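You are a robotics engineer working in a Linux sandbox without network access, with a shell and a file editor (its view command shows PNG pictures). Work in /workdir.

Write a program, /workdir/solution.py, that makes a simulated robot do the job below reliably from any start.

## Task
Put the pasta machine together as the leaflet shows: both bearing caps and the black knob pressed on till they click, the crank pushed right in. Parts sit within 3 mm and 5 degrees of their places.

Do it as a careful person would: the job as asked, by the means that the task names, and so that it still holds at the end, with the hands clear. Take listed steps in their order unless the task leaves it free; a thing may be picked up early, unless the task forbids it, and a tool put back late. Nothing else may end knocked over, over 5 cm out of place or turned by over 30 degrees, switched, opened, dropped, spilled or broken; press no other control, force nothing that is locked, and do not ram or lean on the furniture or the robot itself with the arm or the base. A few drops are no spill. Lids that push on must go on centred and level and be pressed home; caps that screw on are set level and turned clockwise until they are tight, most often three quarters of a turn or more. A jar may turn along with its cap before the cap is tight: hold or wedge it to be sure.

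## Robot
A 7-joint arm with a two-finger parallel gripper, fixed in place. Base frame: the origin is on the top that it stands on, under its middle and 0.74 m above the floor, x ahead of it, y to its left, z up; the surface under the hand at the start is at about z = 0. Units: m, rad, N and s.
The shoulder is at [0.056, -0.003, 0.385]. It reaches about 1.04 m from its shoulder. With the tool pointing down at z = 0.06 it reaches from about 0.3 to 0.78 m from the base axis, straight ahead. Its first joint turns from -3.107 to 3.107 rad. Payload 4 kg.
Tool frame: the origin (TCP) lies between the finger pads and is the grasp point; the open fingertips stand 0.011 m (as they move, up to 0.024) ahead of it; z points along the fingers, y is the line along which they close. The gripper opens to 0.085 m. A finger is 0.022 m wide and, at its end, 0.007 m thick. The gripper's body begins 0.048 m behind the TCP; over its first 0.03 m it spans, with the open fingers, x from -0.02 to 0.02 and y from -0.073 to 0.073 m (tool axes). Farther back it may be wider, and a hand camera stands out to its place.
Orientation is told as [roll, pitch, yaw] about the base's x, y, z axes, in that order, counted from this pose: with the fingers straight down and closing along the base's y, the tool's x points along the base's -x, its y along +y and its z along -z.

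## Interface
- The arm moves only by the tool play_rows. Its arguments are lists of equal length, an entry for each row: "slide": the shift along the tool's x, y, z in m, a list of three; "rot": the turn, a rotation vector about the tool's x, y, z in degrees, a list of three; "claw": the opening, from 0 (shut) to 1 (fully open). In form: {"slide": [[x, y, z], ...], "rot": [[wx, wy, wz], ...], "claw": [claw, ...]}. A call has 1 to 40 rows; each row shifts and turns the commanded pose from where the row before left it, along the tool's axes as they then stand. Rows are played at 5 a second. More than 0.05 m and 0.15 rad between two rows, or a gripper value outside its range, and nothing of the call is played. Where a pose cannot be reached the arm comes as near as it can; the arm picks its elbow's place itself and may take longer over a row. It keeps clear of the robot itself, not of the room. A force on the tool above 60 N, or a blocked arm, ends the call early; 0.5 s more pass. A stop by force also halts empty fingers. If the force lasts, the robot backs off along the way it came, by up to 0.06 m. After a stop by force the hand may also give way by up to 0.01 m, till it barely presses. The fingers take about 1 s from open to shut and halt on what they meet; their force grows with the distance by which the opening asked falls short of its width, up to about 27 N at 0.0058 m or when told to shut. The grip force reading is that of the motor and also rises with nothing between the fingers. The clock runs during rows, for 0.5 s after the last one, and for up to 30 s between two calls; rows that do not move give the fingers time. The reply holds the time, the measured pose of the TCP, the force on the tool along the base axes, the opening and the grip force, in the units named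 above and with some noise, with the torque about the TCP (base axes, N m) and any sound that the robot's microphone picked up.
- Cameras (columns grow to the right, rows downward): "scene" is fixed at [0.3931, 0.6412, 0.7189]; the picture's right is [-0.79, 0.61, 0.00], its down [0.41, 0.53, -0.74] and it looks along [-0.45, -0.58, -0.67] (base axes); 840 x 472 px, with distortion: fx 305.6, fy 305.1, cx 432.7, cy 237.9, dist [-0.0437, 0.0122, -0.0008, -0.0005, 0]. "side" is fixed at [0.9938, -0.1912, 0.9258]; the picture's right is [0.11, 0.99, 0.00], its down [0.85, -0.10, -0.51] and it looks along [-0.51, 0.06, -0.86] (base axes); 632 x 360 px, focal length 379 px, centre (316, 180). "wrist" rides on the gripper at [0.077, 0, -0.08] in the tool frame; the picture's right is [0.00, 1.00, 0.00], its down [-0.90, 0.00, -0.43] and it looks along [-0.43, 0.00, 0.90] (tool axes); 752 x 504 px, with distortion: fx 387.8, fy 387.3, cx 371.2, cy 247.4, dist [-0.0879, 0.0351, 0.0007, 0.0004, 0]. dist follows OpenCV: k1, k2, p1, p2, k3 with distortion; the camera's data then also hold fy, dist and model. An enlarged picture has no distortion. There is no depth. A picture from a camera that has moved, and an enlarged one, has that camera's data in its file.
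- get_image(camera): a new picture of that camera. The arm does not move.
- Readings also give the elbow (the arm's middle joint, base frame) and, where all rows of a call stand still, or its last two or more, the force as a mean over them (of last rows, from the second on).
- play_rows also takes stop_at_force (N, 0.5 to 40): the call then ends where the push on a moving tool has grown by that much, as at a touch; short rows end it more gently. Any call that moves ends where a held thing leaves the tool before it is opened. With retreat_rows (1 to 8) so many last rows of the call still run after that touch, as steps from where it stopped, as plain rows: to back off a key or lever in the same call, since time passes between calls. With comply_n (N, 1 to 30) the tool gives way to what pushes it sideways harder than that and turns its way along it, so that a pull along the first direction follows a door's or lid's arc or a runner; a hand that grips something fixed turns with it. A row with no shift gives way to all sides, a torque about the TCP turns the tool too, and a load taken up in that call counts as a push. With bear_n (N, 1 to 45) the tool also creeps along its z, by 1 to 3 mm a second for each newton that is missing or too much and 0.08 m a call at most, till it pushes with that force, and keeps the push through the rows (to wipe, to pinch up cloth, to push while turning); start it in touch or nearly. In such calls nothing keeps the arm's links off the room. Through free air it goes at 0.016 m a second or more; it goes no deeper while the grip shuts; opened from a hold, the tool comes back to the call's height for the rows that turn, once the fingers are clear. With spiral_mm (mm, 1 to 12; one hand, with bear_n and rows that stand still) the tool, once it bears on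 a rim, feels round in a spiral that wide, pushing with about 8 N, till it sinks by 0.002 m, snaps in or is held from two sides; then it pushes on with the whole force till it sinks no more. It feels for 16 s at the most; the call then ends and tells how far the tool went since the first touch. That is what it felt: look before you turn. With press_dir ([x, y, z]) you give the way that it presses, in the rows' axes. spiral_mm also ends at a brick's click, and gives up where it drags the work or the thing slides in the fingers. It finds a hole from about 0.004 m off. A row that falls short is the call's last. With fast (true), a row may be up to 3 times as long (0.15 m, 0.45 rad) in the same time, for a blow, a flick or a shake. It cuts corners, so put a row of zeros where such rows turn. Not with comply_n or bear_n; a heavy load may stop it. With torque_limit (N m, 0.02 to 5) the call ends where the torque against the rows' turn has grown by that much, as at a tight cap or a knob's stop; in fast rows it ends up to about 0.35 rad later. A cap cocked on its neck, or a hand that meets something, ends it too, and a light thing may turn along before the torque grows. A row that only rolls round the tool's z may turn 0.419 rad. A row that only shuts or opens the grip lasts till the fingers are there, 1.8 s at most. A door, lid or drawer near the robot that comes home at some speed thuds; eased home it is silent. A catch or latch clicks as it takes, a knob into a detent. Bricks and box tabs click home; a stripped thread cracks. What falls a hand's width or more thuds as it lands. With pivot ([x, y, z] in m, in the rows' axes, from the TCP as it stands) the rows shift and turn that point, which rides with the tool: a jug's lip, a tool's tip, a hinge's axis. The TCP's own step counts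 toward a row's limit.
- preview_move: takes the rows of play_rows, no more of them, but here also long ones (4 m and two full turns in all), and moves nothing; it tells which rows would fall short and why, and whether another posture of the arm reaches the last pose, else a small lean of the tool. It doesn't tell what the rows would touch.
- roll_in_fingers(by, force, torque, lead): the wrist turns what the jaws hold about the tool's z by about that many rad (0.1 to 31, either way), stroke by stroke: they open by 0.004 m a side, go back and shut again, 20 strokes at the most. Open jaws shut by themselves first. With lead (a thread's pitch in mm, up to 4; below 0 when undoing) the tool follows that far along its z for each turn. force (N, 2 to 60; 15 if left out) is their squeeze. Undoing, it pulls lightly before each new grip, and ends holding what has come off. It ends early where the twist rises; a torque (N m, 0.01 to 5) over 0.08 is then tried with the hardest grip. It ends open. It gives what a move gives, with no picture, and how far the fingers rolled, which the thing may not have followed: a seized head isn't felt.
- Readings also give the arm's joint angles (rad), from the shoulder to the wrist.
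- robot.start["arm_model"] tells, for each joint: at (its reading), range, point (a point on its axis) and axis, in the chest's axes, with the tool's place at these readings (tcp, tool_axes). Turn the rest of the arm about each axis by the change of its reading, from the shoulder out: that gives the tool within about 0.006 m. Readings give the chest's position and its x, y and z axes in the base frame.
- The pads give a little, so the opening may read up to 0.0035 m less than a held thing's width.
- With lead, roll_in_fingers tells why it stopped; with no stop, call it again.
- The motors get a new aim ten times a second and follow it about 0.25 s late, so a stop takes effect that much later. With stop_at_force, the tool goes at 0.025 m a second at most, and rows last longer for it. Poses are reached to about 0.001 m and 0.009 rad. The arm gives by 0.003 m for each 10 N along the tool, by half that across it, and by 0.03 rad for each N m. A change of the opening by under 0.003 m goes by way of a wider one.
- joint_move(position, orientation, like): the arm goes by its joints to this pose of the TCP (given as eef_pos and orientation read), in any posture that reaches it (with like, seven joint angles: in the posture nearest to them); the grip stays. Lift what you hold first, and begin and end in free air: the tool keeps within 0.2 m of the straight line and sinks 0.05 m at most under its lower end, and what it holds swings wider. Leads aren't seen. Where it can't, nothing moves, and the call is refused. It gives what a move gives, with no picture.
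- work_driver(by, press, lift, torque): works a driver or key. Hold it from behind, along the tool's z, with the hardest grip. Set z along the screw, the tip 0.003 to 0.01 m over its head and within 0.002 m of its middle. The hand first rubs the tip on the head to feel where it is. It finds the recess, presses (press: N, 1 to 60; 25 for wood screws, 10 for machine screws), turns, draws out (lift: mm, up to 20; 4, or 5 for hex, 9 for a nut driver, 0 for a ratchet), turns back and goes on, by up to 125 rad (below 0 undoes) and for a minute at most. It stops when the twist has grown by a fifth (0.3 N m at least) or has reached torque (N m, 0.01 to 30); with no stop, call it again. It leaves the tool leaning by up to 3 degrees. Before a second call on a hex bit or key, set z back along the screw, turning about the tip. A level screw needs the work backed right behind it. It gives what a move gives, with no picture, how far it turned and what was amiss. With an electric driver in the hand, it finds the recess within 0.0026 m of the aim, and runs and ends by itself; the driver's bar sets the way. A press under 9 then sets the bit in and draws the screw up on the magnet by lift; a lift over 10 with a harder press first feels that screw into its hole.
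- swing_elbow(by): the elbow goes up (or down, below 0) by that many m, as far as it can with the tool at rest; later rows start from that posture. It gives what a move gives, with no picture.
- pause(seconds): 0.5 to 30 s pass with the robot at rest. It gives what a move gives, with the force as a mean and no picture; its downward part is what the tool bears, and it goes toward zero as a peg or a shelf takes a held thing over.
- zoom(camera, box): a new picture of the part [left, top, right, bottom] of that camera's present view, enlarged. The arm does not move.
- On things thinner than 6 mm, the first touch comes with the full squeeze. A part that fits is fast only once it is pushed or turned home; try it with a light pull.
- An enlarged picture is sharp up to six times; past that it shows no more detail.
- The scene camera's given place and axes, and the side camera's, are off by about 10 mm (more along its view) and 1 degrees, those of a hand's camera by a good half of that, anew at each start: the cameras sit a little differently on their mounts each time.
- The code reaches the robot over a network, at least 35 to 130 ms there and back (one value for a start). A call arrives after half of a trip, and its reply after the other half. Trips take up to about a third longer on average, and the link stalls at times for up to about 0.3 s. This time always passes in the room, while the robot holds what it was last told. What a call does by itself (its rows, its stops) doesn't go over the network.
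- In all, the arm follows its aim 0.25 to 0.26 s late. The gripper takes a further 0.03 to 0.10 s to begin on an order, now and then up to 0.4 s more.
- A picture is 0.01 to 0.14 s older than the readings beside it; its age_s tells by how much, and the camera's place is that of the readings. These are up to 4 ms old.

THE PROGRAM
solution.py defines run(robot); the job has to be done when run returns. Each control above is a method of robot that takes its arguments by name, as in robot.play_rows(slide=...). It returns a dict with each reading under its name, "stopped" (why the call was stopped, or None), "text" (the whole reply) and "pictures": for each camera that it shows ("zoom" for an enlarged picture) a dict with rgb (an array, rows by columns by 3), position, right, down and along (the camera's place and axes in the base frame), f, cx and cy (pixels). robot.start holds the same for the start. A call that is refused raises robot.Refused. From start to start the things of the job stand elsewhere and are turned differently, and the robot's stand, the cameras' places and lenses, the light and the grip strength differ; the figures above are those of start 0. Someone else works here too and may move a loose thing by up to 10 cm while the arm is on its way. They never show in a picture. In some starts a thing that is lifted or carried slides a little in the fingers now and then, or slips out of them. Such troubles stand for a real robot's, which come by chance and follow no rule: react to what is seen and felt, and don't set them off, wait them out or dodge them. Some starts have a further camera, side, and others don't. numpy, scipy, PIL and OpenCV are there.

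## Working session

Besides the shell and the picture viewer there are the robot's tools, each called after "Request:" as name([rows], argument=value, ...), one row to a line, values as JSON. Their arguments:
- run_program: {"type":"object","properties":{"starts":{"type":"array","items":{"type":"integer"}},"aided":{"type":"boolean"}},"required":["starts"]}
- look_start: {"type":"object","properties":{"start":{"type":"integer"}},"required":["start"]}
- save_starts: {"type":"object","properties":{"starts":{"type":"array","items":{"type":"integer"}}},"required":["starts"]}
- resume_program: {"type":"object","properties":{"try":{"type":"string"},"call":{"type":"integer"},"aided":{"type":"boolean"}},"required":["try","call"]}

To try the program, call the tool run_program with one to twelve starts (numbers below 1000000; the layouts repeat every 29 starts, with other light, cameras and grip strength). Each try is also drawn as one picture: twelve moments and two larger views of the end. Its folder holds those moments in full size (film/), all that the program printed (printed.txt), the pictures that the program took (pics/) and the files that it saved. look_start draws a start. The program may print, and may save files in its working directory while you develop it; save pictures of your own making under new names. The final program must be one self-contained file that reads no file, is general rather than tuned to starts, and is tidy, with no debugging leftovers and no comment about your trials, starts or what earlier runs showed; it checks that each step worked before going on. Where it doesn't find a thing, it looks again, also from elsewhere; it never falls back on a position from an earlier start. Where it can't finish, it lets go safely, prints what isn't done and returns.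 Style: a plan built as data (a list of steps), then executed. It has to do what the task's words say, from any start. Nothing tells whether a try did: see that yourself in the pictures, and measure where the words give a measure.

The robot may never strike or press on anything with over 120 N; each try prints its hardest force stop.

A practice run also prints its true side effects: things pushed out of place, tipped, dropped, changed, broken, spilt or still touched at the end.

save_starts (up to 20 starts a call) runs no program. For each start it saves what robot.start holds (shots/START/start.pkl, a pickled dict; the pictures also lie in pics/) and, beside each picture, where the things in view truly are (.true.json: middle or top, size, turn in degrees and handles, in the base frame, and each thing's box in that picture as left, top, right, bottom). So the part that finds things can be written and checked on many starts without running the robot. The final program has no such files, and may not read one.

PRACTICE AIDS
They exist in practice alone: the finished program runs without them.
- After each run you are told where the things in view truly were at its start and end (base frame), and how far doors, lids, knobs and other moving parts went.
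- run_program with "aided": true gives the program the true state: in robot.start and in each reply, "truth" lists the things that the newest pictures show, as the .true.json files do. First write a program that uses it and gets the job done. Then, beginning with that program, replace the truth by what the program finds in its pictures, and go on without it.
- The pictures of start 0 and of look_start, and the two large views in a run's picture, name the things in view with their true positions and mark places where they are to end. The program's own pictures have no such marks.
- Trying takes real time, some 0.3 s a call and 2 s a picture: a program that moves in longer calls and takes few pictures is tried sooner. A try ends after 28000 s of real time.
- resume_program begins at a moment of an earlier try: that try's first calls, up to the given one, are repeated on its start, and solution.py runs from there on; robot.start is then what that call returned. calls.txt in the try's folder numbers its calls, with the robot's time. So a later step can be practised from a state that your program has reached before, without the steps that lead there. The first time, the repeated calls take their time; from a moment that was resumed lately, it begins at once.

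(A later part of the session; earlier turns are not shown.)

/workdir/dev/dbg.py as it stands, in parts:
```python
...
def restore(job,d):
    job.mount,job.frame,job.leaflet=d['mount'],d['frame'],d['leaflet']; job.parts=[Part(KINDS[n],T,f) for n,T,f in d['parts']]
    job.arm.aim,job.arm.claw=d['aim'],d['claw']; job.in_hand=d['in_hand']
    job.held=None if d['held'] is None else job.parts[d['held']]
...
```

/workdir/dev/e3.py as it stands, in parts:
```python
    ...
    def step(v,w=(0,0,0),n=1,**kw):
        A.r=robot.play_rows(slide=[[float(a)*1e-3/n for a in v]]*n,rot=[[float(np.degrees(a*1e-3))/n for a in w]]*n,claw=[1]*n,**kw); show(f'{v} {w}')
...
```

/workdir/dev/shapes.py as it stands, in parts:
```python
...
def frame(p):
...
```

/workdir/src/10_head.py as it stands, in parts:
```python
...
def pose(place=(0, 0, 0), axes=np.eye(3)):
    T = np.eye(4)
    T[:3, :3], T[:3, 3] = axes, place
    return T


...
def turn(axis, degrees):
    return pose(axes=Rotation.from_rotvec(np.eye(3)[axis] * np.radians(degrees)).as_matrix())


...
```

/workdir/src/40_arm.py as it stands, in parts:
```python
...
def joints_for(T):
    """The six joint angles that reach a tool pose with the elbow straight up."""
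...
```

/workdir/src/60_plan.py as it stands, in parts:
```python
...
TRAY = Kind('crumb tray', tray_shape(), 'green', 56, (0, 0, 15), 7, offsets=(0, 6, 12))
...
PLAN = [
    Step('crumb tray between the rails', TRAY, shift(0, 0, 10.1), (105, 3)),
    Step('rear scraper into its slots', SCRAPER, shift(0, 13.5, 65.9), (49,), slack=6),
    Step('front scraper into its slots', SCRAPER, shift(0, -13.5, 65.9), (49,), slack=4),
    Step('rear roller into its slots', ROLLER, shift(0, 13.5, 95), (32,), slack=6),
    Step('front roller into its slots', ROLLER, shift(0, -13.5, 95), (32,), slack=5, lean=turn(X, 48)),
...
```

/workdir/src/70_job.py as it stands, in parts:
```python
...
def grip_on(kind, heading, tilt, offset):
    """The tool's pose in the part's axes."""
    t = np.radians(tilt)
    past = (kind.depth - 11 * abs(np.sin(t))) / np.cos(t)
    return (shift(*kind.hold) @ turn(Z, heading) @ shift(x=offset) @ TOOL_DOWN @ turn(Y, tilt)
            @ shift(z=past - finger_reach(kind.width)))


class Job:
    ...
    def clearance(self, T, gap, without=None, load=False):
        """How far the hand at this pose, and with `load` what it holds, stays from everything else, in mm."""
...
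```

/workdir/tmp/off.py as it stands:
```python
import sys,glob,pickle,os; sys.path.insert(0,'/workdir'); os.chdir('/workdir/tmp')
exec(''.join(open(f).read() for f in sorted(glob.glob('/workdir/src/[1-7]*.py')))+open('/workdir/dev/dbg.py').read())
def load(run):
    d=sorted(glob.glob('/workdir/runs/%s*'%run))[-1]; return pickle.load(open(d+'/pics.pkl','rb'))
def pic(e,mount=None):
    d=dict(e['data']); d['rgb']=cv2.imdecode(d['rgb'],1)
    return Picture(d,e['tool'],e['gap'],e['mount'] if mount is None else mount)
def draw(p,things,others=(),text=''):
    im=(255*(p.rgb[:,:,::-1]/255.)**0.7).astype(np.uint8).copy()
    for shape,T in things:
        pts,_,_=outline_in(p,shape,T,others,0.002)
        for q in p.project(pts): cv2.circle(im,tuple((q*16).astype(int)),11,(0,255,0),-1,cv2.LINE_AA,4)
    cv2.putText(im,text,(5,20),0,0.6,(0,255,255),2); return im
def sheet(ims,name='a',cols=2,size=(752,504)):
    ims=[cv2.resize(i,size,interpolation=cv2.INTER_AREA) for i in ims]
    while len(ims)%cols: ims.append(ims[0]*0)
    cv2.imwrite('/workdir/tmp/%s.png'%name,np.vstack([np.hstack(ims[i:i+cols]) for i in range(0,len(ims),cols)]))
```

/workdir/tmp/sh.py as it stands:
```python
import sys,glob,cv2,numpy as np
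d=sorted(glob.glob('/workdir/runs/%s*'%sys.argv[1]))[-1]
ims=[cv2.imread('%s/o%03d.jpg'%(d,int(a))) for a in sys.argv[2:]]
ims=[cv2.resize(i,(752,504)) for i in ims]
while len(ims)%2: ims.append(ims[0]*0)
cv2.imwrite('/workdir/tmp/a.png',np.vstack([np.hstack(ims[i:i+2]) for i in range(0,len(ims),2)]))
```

```bash
cd /workdir/runs; grep -v 'travel\| held \| look ' 013_start1/log.txt | cut -c1-230 | sed -n '3,200p'
```

```text
  23 51s === state 0
  23 51s STEP crumb tray between the rails
  23 51s grip (2.77 7.60) [ 0.26  0.9   2.09  0.38  0.21 -2.44] [-0.47  0.91  1.87  0.06  0.44 -2.89]
  36 70s closed 56.10 40.20 [ 0.5  0.9 -0.1] [[-0.72  0.19 -0.4 ] [-0.12  0.15  0.04]]
  47 82s settled [[ -0.49   0.11 107.33] [-0.1   0.2  -0.03]]
  48 84s entered [[ -0.43  -0.28 101.54] [-0.04  0.08 -0.02]] [ 0.2  0.1 -0.6] 
  54 93s settled [[ 0.09 -0.34  5.16] [ 0.12 -0.1  -0.06]]
  55 94s entered [[ 0.78 -0.1   0.67] [-0.11 -0.21 -0.02]] [-1.6  0.4  4.4] 
  57 96s down [[ 0.03 -0.79  0.37] [-0.12 -0.01 -0.06]] [-1.9  0.3  7.4] 
  58 96s at [[-0.03 -0.89  0.24] [-0.1  -0.03 -0.  ]]
  59 97s open 63.80 [-0.5 -0.2 -0.1] 
  63 101s seated crumb tray<[ 436.15 -180.47   12.79] [ -0.03  -1.36 135.33]> 0.81 #10 [[-1.05 -0.71  2.61] [-0.02 -1.36  0.28]]
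  63 101s === state 1
  63 101s STEP rear scraper into its slots
  63 101s grip (0.81 4.50) [-0.41  1.43  0.49 -0.04  1.14  0.5 ] [-0.46  0.74  2.06 -0.11  0.26  0.43]
  76 123s closed 16.10 41.90 [0.4 0.3 1. ] [[-0.07  0.54  0.21] [-0.16  0.25 -0.05]]
  87 136s settled [[-0.33 -0.04 50.29] [ 0.11 -0.    0.15]]
  88 138s entered [[-0.17  0.31 44.19] [0.11 0.11 0.15]] [-0.1  0.4  0.3] 
  91 143s down [[-0.26  0.13  0.33] [0.04 0.24 0.14]] [-0.6  0.3  1. ] stopped in row 6: TOUCH
  92 143s at [[-0.22  0.14  0.32] [-0.04  0.06  0.15]]
  93 144s open 21.70 [-0.5 -0.2  0.1] 
  97 148s seated scraper<[ 425.41 -190.35   66.72] [  0.28   0.3  135.14]> 0.69 #18 [[-0.43  0.37  0.74] [0.29 0.31 0.09]]
  97 148s === state 2
  97 148s STEP front scraper into its slots
  97 148s grip (4.89 1.28) [-0.31  1.38  0.62 -0.11  0.99  0.62] [-0.46  0.83  1.78  0.09  0.7  -2.89]
 110 166s closed 16.10 42.00 [-0.5  0.3  0.9] [[-0.58 -0.54 -0.68] [ 0.16 -0.04 -0.25]]
 123 186s settled [[-0.5   0.35 50.31] [-0.39  0.31  0.03]]
 124 188s entered [[-0.96 -0.22 43.71] [-0.39  0.08  0.03]] [-0.5  1.5  0.5] 
 127 192s down [[-0.61 -0.12  0.72] [-0.23 -0.33  0.07]] [-0.3 -0.5 -0.2] stopped in row 6: TOUCH
 128 192s at [[-0.67 -0.31  0.75] [-0.17 -0.3   0.21]]
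 129 194s open 19.60 [ 1.3  2.8 -0.6] 
 133 198s seated scraper<[ 445.03 -170.85   67.09] [  0.14  -0.56 135.06]> 0.75 #26 [[-0.54 -0.3   1.11] [ 0.15 -0.55  0.02]]
 133 198s === state 3
 133 198s STEP rear roller into its slots
 133 198s grip (0.71 5.47) [-0.58  1.25  0.89 -0.02  0.91  0.22] [-0.46  0.68  2.07 -0.09  0.31  0.41]
 147 221s closed 24.60 41.80 [-0.3  0.2  0.5] [[-0.26  0.19  0.29] [-0.    0.01  0.05]]
 158 233s settled [[-0.16  0.85 34.04] [-0.02  0.04 -0.36]]
 159 234s entered [[-0.09  0.21 28.64] [-0.02  0.04 -0.36]] [-0.6 -0.2 -2.1] 
 162 239s down [[0.84 0.68 0.38] [-0.09 -0.27 -0.05]] [ 0.5  1.4 -1.3] stopped in row 6: TOUCH
 163 239s at [[0.95 0.49 0.55] [-0.18 -0.27 -0.02]]
 164 240s open 30.70 [-0.2 -1.  -0.1] 
 168 244s seated steel roller<[ 424.68 -189.56   95.69] [  0.1    0.13 135.05]> 0.85 #34 [[0.65 0.32 0.61] [ 0.11  0.14 -0.  ]]
 168 244s === state 4
 168 244s STEP front roller into its slots
 168 244s grip (6.79 -2.24) [-0.48  1.23  0.97 -0.07  0.78  0.35] [ 0.08  1.07  1.59 -0.72  1.18  1.31]
 178 257s closed 24.80 41.80 [0.3 0.1 1.2] [[0.49 0.23 0.31] [0.07 0.26 0.28]]
 190 271s settled [[ 0.19  0.46 33.71] [-0.03  0.05  0.16]]
 191 273s entered [[ 0.62  0.32 27.51] [-0.03  0.05  0.16]] [-0.4 -0.1 -2.5] 
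 194 276s down [[-0.22  0.03  2.41] [-0.02  0.01  0.05]] [ 0.   1.1 -2.9] stopped in row 5: TOUCH
 195 276s at [[-0.06 -0.11  2.38] [-0.02  0.11  0.05]]
 196 278s open 30.00 [-0.3 -0.5  0.1] 
 200 282s seated steel roller<[ 444.05 -170.72   95.4 ] [  0.2    0.26 135.25]> 0.95 #42 [[0.25 0.3  0.32] [0.2  0.26 0.2 ]]
 200 282s === state 5
 200 282s STEP left bearing cap on till it clicks
 200 282s grip (0.36 7.16) [-0.09  0.92  1.87 -0.    0.36 -0.79] [-0.5   0.77  1.67  0.    0.71  0.28]
 213 300s closed 53.60 40.40 [ 0.4 -0.4  0.2] [[-0.17 -0.24  0.62] [ 0.42  0.12 -0.31]]
 224 313s settled [[ 0.18  0.24 15.18] [-0.17 -0.06 -0.11]]
 225 315s entered [[-0.67 -0.4   9.28] [-0.05 -0.06 -0.11]] [ 0.5 -0.6  0.5] 
 228 318s down [[-0.15 -0.34  0.68] [-0.28 -0.03 -0.03]] [-1.8  0.8  6.3] 
 229 318s at [[-0.54 -0.2   0.78] [-0.24  0.03 -0.06]]
 230 319s open 61.50 [-1.  -0.3  0.3] 
 234 328s press [[ 0.45 -0.52 -0.03] [-0.01 -0.03  0.03]] [-7.2  4.3 25.7] 
 238 332s seated bearing cap<[ 494.22 -239.45  101.64] [  0.38   0.36 134.25]> 0.95 #50 [[ 0.28 -0.    0.07] [ 0.39  0.36 -0.8 ]]
 238 332s === state 6
 238 332s STEP right bearing cap on till it clicks
 238 332s grip (0.35 7.16) [-0.09  1.    1.58 -0.    0.56 -0.64] [-0.37  0.56  2.21  0.    0.37  0.42]
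 247 345s closed 53.80 40.10 [ 0.  -0.5  0.7] [[ 0.59  0.31 -0.07] [-0.11 -0.11  0.07]]
 254 355s settled [[ 0.01 -0.1  15.06] [-0.   -0.06  0.27]]
 255 356s entered [[-0.24 -0.31  8.76] [-0.   -0.01  0.27]] [ 0.4 -0.3  0. ] 
 258 359s down [[-0.89 -0.43  5.58] [0.17 0.23 0.35]] [0.5 1.  1.8] stopped in row 5: TOUCH
 259 359s at [[-1.31 -0.69  5.63] [0.13 0.23 0.43]]
 260 360s open 61.90 [ 0.3 -0.1  0.1] 
 265 369s press [[-0.1  -0.27  1.08] [ 0.11 -0.23  0.06]] [-4.6  1.9 32. ] heard: snap
 269 373s seated bearing cap<[ 375.77 -121.21  100.82] [  0.08   1.47 135.5 ]> 0.93 #58 [[-0.54  0.01 -0.76] [0.08 1.48 0.45]]
 269 373s === state 7
 269 373s STEP hopper onto the pins of the caps
 269 373s grip (0.44 31.17) [-0.81  1.16  1.12  0.13  0.62 -0.39] [-0.37  0.53  2.19 -0.53  0.21  0.92]
 281 390s closed 53.60 40.70 [ 0.9 -0.1  0.1] [[ 0.31 -0.1   0.04] [-0.12 -0.04 -0.34]]
 290 402s settled [[-0.47 -0.06 13.91] [-0.06  0.22 -0.19]]
 291 403s entered [[ 0.12 -0.27  8.11] [-0.06  0.1  -0.19]] [-0.2 -0.7  0.1] 
 294 406s down [[-0.01 -0.32  0.36] [ 0.08  0.28 -0.1 ]] [-1.3  0.   5. ] 
 295 406s at [[ 0.   -0.43  0.37] [ 0.01  0.27 -0.06]]
 296 408s open 62.20 [-0.1 -0.2 -0.6] 
 300 411s seated hopper<[ 435.07 -179.78  113.82] [  0.06   0.23 134.99]> 0.89 #66 [[ 0.21 -0.44  0.54] [ 0.06  0.23 -0.06]]
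 300 411s === state 8
 300 411s STEP lid onto the hopper
 300 411s grip (2.71 7.20) [ 0.    0.89  2.36  1.2   0.2  -0.39] [-0.5   0.7   1.64  0.08  1.06  0.23]
 310 425s closed 22.20 41.90 [ 0.5 -0.2  0.6] [[ 0.38  0.13 -0.34] [ 0.02 -0.09  0.17]]
 321 438s settled [[1.   0.32 9.09] [-0.07 -0.41  0.14]]
 322 440s entered [[-0.07  0.03  1.98] [-0.07 -0.29  0.02]] [-0.4 -0.8 -0.3] 
 324 442s down [[0.67 0.25 1.19] [-0.11 -0.28  0.08]] [-0.7  0.6  0.7] stopped in row 6: TOUCH
 325 442s at [[0.43 0.33 1.22] [-0.05  0.23  0.11]]
 326 443s open 29.70 [-0.3 -0.2 -0.4] 
 330 447s seated hopper lid<[ 434.37 -179.81  152.63] [ -0.29   0.32 135.31]> 0.93 #74 [[0.68 0.07 0.66] [-0.28  0.33  0.27]]
 330 447s === state 9
 330 447s STEP noodle attachment onto the front pins
 330 447s grip (5.28 4.08) [-0.45  1.    2.39  0.68  0.4  -0.28] [-0.31  1.23  0.95  0.03  1.64  0.57]
 341 462s closed 47.90 41.60 [ 1.7 -1.   4.5] [[ 0.57 -0.67 -0.14] [0.06 0.12 0.08]]
 352 474s settled [[-0.24 -1.66  8.62] [0.01 0.36 0.08]]
 353 476s entered [[ 0.49 -1.8   3.48] [0.03 1.12 0.39]] [-6.2 15.9 -3.3] 
 354 476s down [[ 0.53 -1.96  3.44] [0.07 1.18 0.28]] [-6.2 15.9 -3.3] 
 355 476s at [[ 0.52 -1.99  3.41] [0.07 1.19 0.26]]
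 356 478s open 54.20 [-1.   1.1 -1.5] 
 360 482s seated noodle attachment<[ 485.13 -128.37   40.26] [ -1.65  -1.04 134.76]> 0.17 #82 [[ 1.09 -0.19  0.18] [-1.65 -1.03 -0.3 ]]
 360 482s === state 10
 360 482s STEP knob on till it clicks
 360 482s grip (0.13 7.94) [-0.24  1.24  0.95 -0.    0.95 -0.13] [-0.53  0.86  1.52  0.    0.76  0.26]
 370 496s TROUBLE the fingers met something on the way down
 370 496s TROUBLE the fingers met something on the way down
```

```bash
cd /workdir; tail -14 runs/013_start1/log.txt | cut -c1-260; python3 tmp/sh.py 013_start1 77 80 81 82 83 84; ls runs/013_start1/film; sed -n '353,371p' runs/013_start1/calls.txt | cut -c1-200
```

```text
 354 476s held noodle attachment<[ 480.57 -133.74   57.  ] [ 19.06   1.18 135.33]> #80 0.89 [[-0.06 -0.18  0.02] [0.04 0.02 0.12]] 0.89 [[-0.06 -0.18  0.01] [0.03 0.02 0.13]] 47.90 [-6.2 15.9 -3.3]
 354 476s down [[ 0.53 -1.96  3.44] [0.07 1.18 0.28]] [-6.2 15.9 -3.3] 
 355 476s held noodle attachment<[ 480.6  -133.72   56.97] [ 19.06   1.19 135.31]> #81 0.90 [[ 0.02 -0.04  0.01] [0.01 0.   0.02]] 0.89 [[ 0.02 -0.04  0.01] [0.01 0.   0.02]] 47.90 [-6.2 15.9 -3.3]
 355 476s at [[ 0.52 -1.99  3.41] [0.07 1.19 0.26]]
 356 478s open 54.20 [-1.   1.1 -1.5] 
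 360 482s seated noodle attachment<[ 485.13 -128.37   40.26] [ -1.65  -1.04 134.76]> 0.17 #82 [[ 1.09 -0.19  0.18] [-1.65 -1.03 -0.3 ]]
 360 482s === state 10
 360 482s STEP knob on till it clicks
 360 482s grip (0.13 7.94) [-0.24  1.24  0.95 -0.    0.95 -0.13] [-0.53  0.86  1.52  0.    0.76  0.26]
 361 484s travel 0.00 13
 363 487s look gap knob<[ 696.35 -152.34    0.  ] [ -0.     0.   113.59]> 0.88 #83
 369 494s look gap knob<[ 696.42 -152.56    0.01] [ -0.     0.01 113.66]> 0.90 #84
 370 496s TROUBLE the fingers met something on the way down
 370 496s TROUBLE the fingers met something on the way down
00_0s.png
01_31s.png
02_59s.png
03_83s.png
04_111s.png
05_141s.png
06_166s.png
07_207s.png
08_257s.png
09_328s.png
10_410s.png
11_496s.png
353 475.6 s play_rows
354 475.6 s get_image
355 475.8 s get_image
356 478.0 s play_rows
357 479.1 s play_rows
358 480.3 s play_rows
359 482.4 s play_rows
360 482.4 s get_image
361 483.8 s play_rows
362 487.4 s play_rows
363 487.4 s get_image
364 488.9 s play_rows
365 491.4 s play_rows
366 492.2 s play_rows
367 492.9 s play_rows
368 493.7 s play_rows
369 493.8 s get_image
370 495.8 s play_rows
```

View /workdir/tmp/a.png

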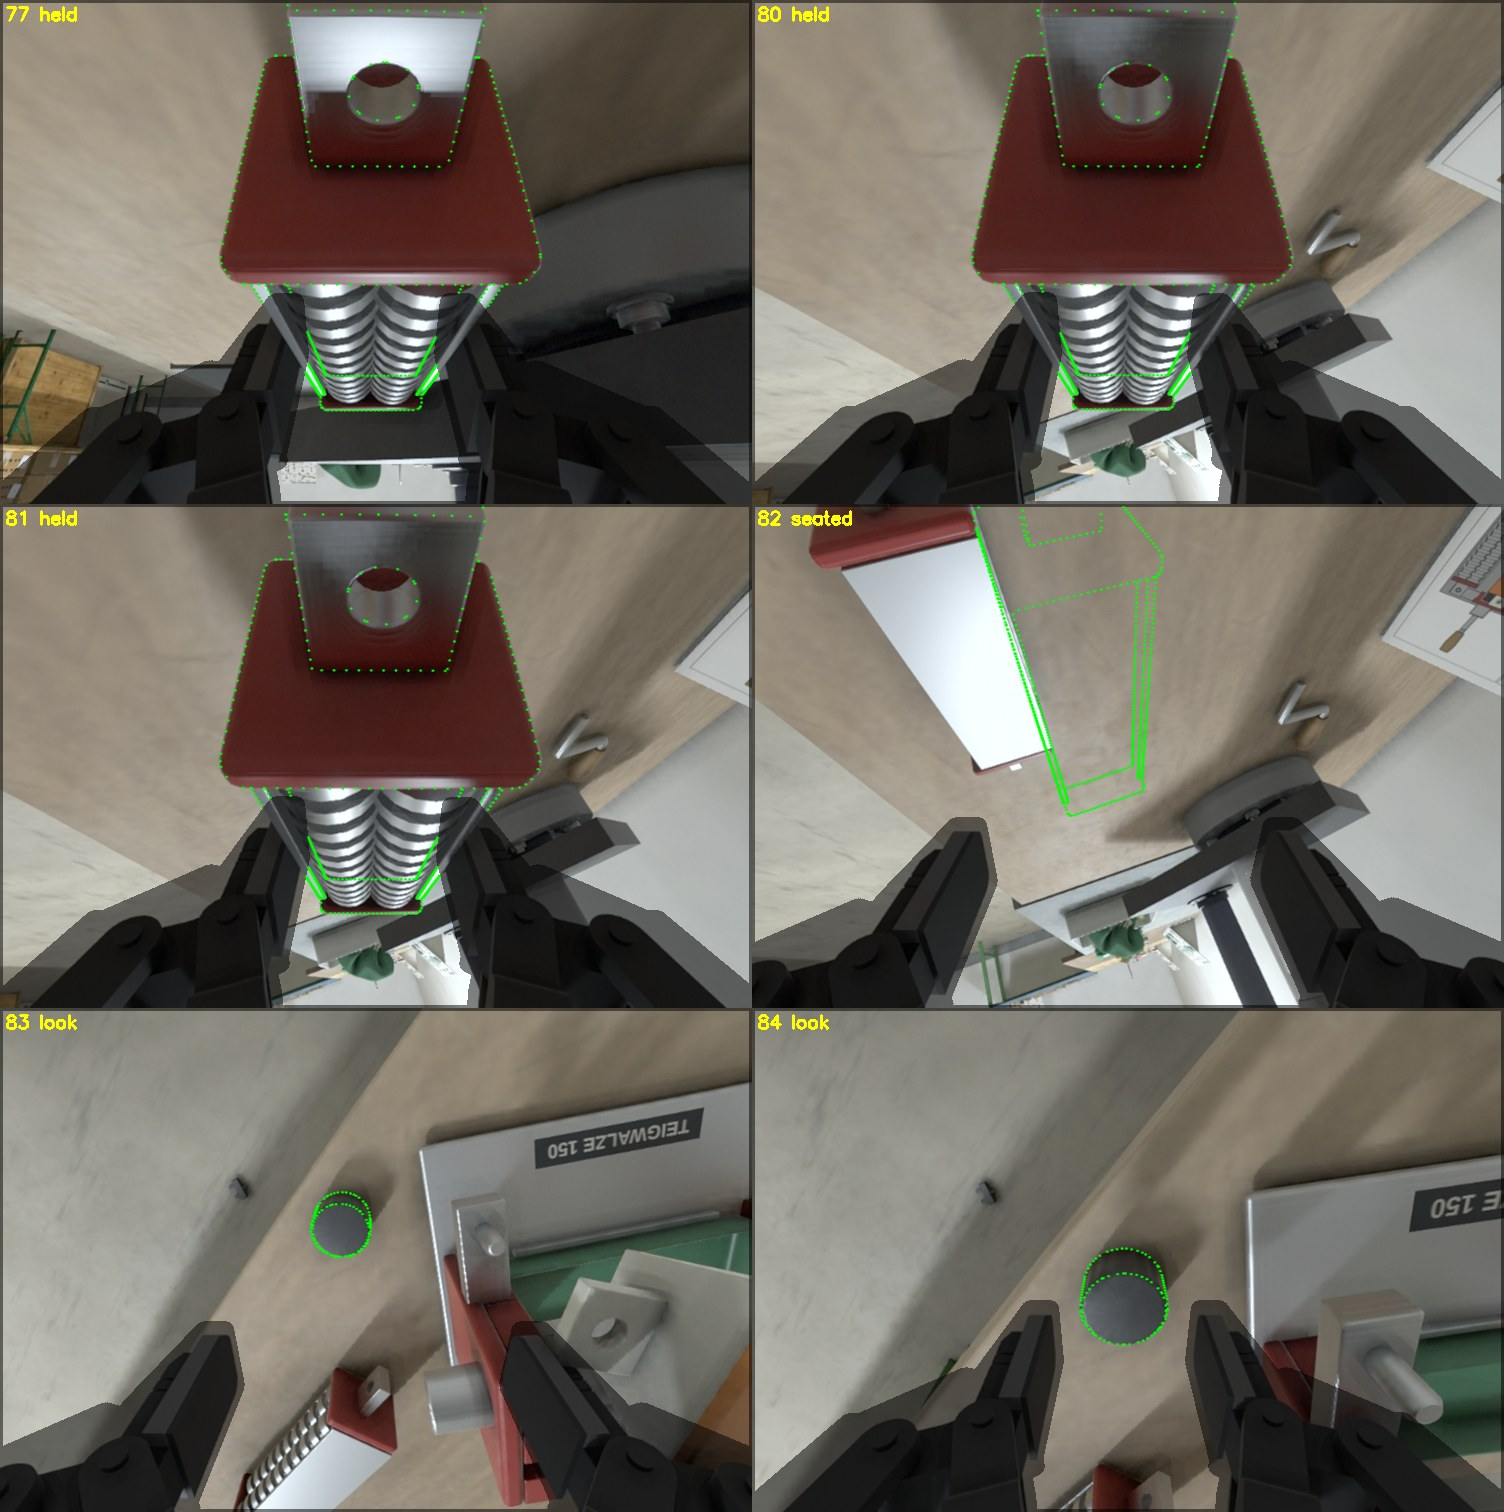

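```bash
cd /workdir; grep -n '^ 3[345][0-9] ' runs/013_start1/log.txt | cut -c1-260 | head -20; python3 tmp/sh.py 013_start1 75 76 78 79; ls runs/013_start1/ | grep -v '^o0' ; sed -n '331,352p' runs/013_start1/calls.txt | tr '\n' ';'
```

```text
188: 330 447s seated hopper lid<[ 434.37 -179.81  152.63] [ -0.29   0.32 135.31]> 0.93 #74 [[0.68 0.07 0.66] [-0.28  0.33  0.27]]
189: 330 447s === state 9
190: 330 447s STEP noodle attachment onto the front pins
191: 330 447s grip (5.28 4.08) [-0.45  1.    2.39  0.68  0.4  -0.28] [-0.31  1.23  0.95  0.03  1.64  0.57]
192: 331 448s travel 0.18 14
193: 333 452s look noodle attachment<[190.06  26.03  -0.11] [ -0.02  -0.01 128.71]> 0.69 #75
194: 337 457s look noodle attachment<[189.98  25.66  -0.01] [  0.01   0.04 128.84]> 0.86 #76
195: 341 462s closed 47.90 41.60 [ 1.7 -1.   4.5] [[ 0.57 -0.67 -0.14] [0.06 0.12 0.08]]
196: 343 463s held noodle attachment<[189.58  25.53  30.62] [ -0.06   0.06 128.79]> #77 0.92 [[-0.08 -0.43 -0.54] [-0.02 -0.21 -0.14]] 0.93 [[-0.08 -0.43 -0.58] [-0.01 -0.22 -0.15]] 47.90 [ 0.4 -0.9 -4.7]
197: 343 463s travel 0.00 16
198: 345 468s held noodle attachment<[ 475.44 -127.07   76.93] [ 19.04  -0.65 135.81]> #78 0.88 [[-0.05 -0.12 -0.04] [-0.06  0.03  0.02]] 0.88 [[-0.1  -0.16 -0.09] [-0.03 -0.03  0.04]] 47.90 [-6.   9.5 -7.9]
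199: 347 470s held noodle attachment<[ 476.   -120.48   69.13] [ 19.26  -0.05 137.64]> #79 0.90 [[ 0.1  -0.14  0.07] [ 0.04  0.02 -0.04]] 0.87 [[ 0.17 -0.14  0.18] [ 0.02  0.12 -0.02]] 47.90 [-1.2  8.  -6.8]
200: 352 474s settled [[-0.24 -1.66  8.62] [0.01 0.36 0.08]]
201: 353 476s entered [[ 0.49 -1.8   3.48] [0.03 1.12 0.39]] [-6.2 15.9 -3.3] 
202: 354 476s held noodle attachment<[ 480.57 -133.74   57.  ] [ 19.06   1.18 135.33]> #80 0.89 [[-0.06 -0.18  0.02] [0.04 0.02 0.12]] 0.89 [[-0.06 -0.18  0.01] [0.03 0.02 0.13]] 47.90 [-6.2 15.9 -3.3]
203: 354 476s down [[ 0.53 -1.96  3.44] [0.07 1.18 0.28]] [-6.2 15.9 -3.3] 
204: 355 476s held noodle attachment<[ 480.6  -133.72   56.97] [ 19.06   1.19 135.31]> #81 0.90 [[ 0.02 -0.04  0.01] [0.01 0.   0.02]] 0.89 [[ 0.02 -0.04  0.01] [0.01 0.   0.02]] 47.90 [-6.2 15.9 -3.3]
205: 355 476s at [[ 0.52 -1.99  3.41] [0.07 1.19 0.26]]
206: 356 478s open 54.20 [-1.   1.1 -1.5] 
calls.txt
film
film.png
log.txt
pics
pics.pkl
printed.txt
solution.py
state_0.pkl
state_1.pkl
state_10.pkl
state_2.pkl
state_3.pkl
state_4.pkl
state_5.pkl
state_6.pkl
state_7.pkl
state_8.pkl
state_9.pkl
331 447.9 s play_rows;332 451.9 s play_rows;333 452.0 s get_image;334 453.3 s play_rows;335 455.9 s play_rows;336 456.6 s play_rows;337 456.7 s get_image;338 458.8 s play_rows;339 459.6 s play_rows;340 460.3 s play_rows;341 462.0 s play_rows;342 463.4 s play_rows;343 463.4 s get_image;344 467.9 s play_rows;345 467.9 s get_image;346 469.5 s play_rows;347 469.6 s get_image;348 470.9 s play_rows;349 471.7 s play_rows;350 472.4 s play_rows;351 473.2 s play_rows;352 474.0 s play_rows;
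```

View /workdir/tmp/a.png

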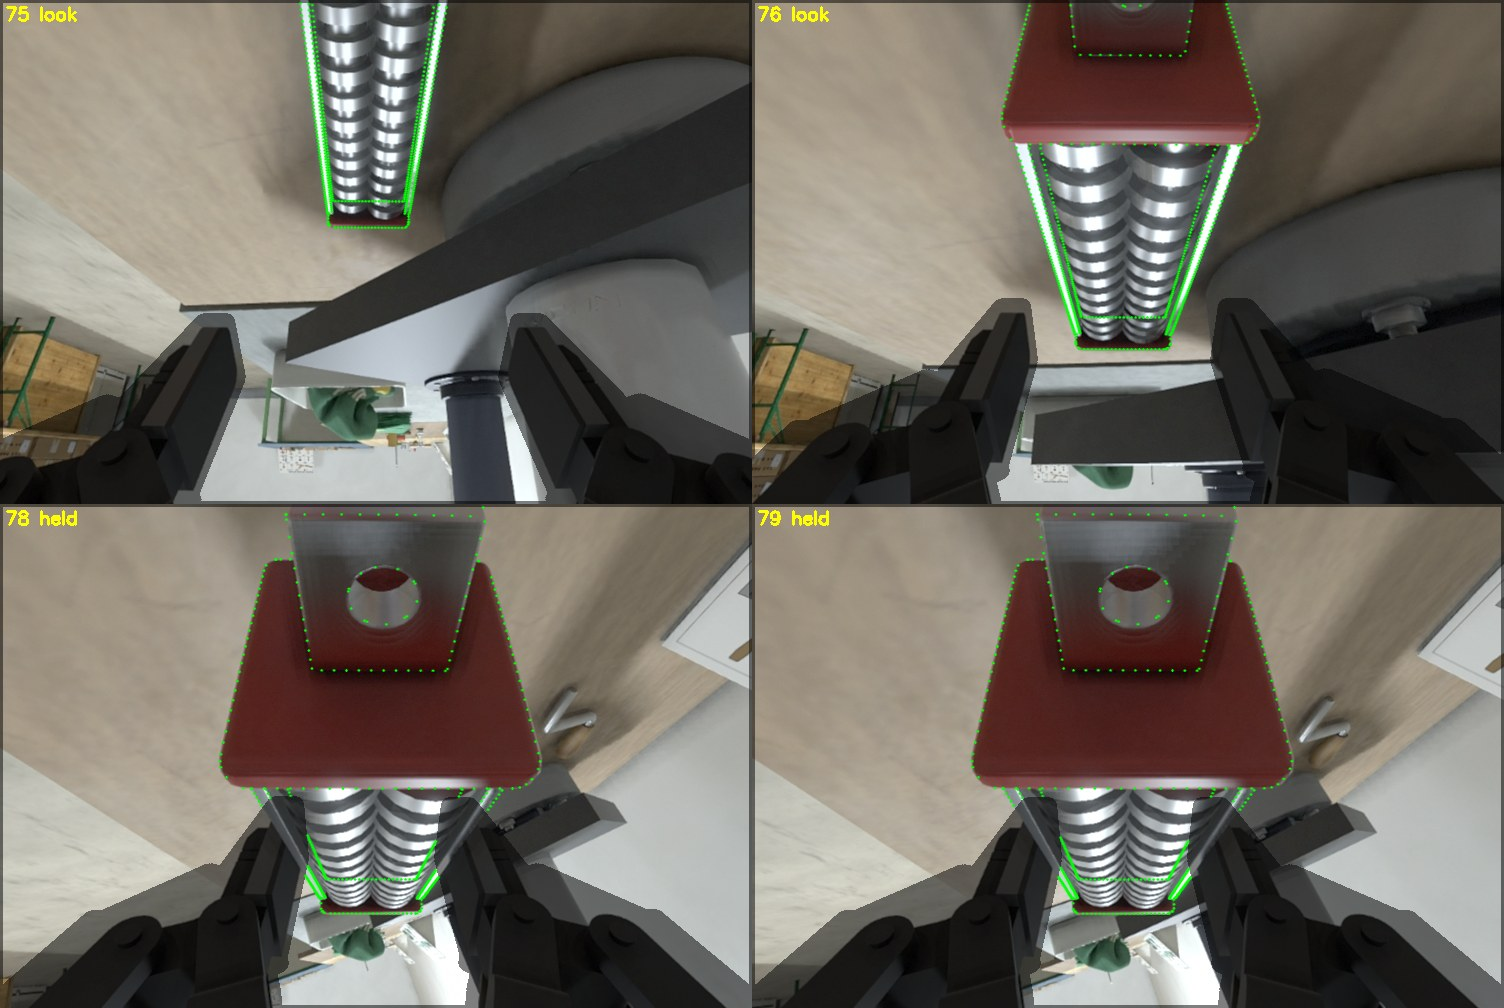

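```bash
cd /workdir/tmp; cat >> off.py <<'E'
class Fake: pass
def offline(run,tag):
    d=sorted(glob.glob('/workdir/runs/%s*'%run))[-1]
    r=Fake(); r.start=pickle.load(open('/workdir/shots/0/start.pkl','rb')); job=Job(r); JOB[0]=job
    restore(job,pickle.load(open(d+'/state_%s.pkl'%tag,'rb'))); return job
E
cat > d1.py <<'E'
from off import *
job=offline('013_start0',0); step=PLAN[0]; part=[p for p in job.parts if p.kind is TRAY][0]
for h,tw,t in itertools.product((0,180),(0,180),(-5,5,15,25)):
    g=grip_on(TRAY,h,t,0); seat=job.frame@step.seat@turn(Z,tw)
    print(h,tw,t,joints_for(part.pose@g),joints_for(seat@g),'%.1f %.1f'%(job.clearance(part.pose@g,68,part),job.clearance(seat@g,64,part)))
print([j['range'] for j in job.robot.start['arm_model']['joints']] if 'joints' in job.robot.start['arm_model'] else job.robot.start['arm_model'])
E
python3 d1.py; cd ..; python3 tmp/sh.py 013_start1 7 9 10 18
```

```text
0 0 -5 [ 0.37  0.88  2.24 -1.94  0.08 -0.18] [-0.42  0.87  2.05 -0.23  0.14 -2.56] 14.1 -4.1
0 0 5 [ 0.23  0.89  2.14  0.39  0.18 -2.63] [-0.47  0.91  1.87  0.06  0.44 -2.89] 14.1 5.6
0 0 15 [ 0.12  0.93  2.01  0.46  0.43 -2.79] [-0.5   0.98  1.67  0.11  0.74 -2.95] 14.0 -5.4
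0 0 25 [ 0.04  1.    1.86  0.45  0.67 -2.85] [-0.53  1.08  1.46  0.12  1.02 -2.98] 13.8 -5.1
0 180 -5 [ 0.37  0.88  2.24 -1.94  0.08 -0.18] [-0.47  0.91  1.87  0.06  0.44  0.26] 14.1 -4.1
0 180 5 [ 0.23  0.89  2.14  0.39  0.18 -2.63] [-0.42  0.87  2.05 -0.23  0.14  0.59] 14.1 5.6
0 180 15 [ 0.12  0.93  2.01  0.46  0.43 -2.79] [-0.37  0.88  2.22 -2.65  0.22  3.06] 14.0 -5.4
0 180 25 [ 0.04  1.    1.86  0.45  0.67 -2.85] [-0.29  0.94  2.36 -2.77  0.59 -3.  ] 13.8 -5.1
180 0 -5 [0.23 0.89 2.14 0.39 0.18 0.51] [-0.47  0.91  1.87  0.06  0.44  0.26] 14.1 -4.1
180 0 5 [ 0.37  0.88  2.24 -1.94  0.08  2.97] [-0.42  0.87  2.05 -0.23  0.14  0.59] 14.1 5.6
180 0 15 [ 0.52  0.91  2.32 -2.22  0.3  -2.87] [-0.37  0.88  2.22 -2.65  0.22  3.06] 14.0 -5.4
180 0 25 [ 0.7   0.98  2.35 -2.13  0.51 -2.75] [-0.29  0.94  2.36 -2.77  0.59 -3.  ] 13.8 -5.1
180 180 -5 [0.23 0.89 2.14 0.39 0.18 0.51] [-0.42  0.87  2.05 -0.23  0.14 -2.56] 14.1 -4.1
180 180 5 [ 0.37  0.88  2.24 -1.94  0.08  2.97] [-0.47  0.91  1.87  0.06  0.44 -2.89] 14.1 5.6
180 180 15 [ 0.52  0.91  2.32 -2.22  0.3  -2.87] [-0.5   0.98  1.67  0.11  0.74 -2.95] 14.0 -5.4
180 180 25 [ 0.7   0.98  2.35 -2.13  0.51 -2.75] [-0.53  1.08  1.46  0.12  1.02 -2.98] 13.8 -5.1
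{'at': [-0.90617, 0.20298, 0.08063, 1.7113, -0.0171, 1.22766, -2.15025], 'range': [[-3.05433, 3.05433], [-2.19911, 2.19911], [-3.05433, 3.05433], [0.03491, 2.53073], [-3.05433, 3.05433], [-2.04204, 2.04204], [-3.05433, 3.05433]], 'point': [[0.06, 0.0, -0.1283], [0.0558, -0.0033, 0.0], [0.0769, -0.0406, 0.2061], [0.1084, -0.0705, 0.4121], [0.2213, -0.2312, 0.3419], [0.2761, -0.3145, 0.3063], [0.2762, -0.3145, 0.1388]], 'axis': [[0.0, 0.0, 1.0], [0.7871, 0.6168, 0.0], [-0.1244, 0.1587, -0.9795], [0.8332, 0.5527, -0.0162], [-0.5161, 0.7878, 0.3361], [0.8365, 0.548, -0.0001], [-0.0001, 0.0003, 1.0]], 'slides': [False, False, False, False, False, False, False], 'tcp': [0.2763, -0.3145, -0.0032], 'tool_axes': [[-1.0, -0.0005, -0.0001], [-0.0005, 1.0, -0.0003], [0.0001, -0.0003, -1.0]]}
```

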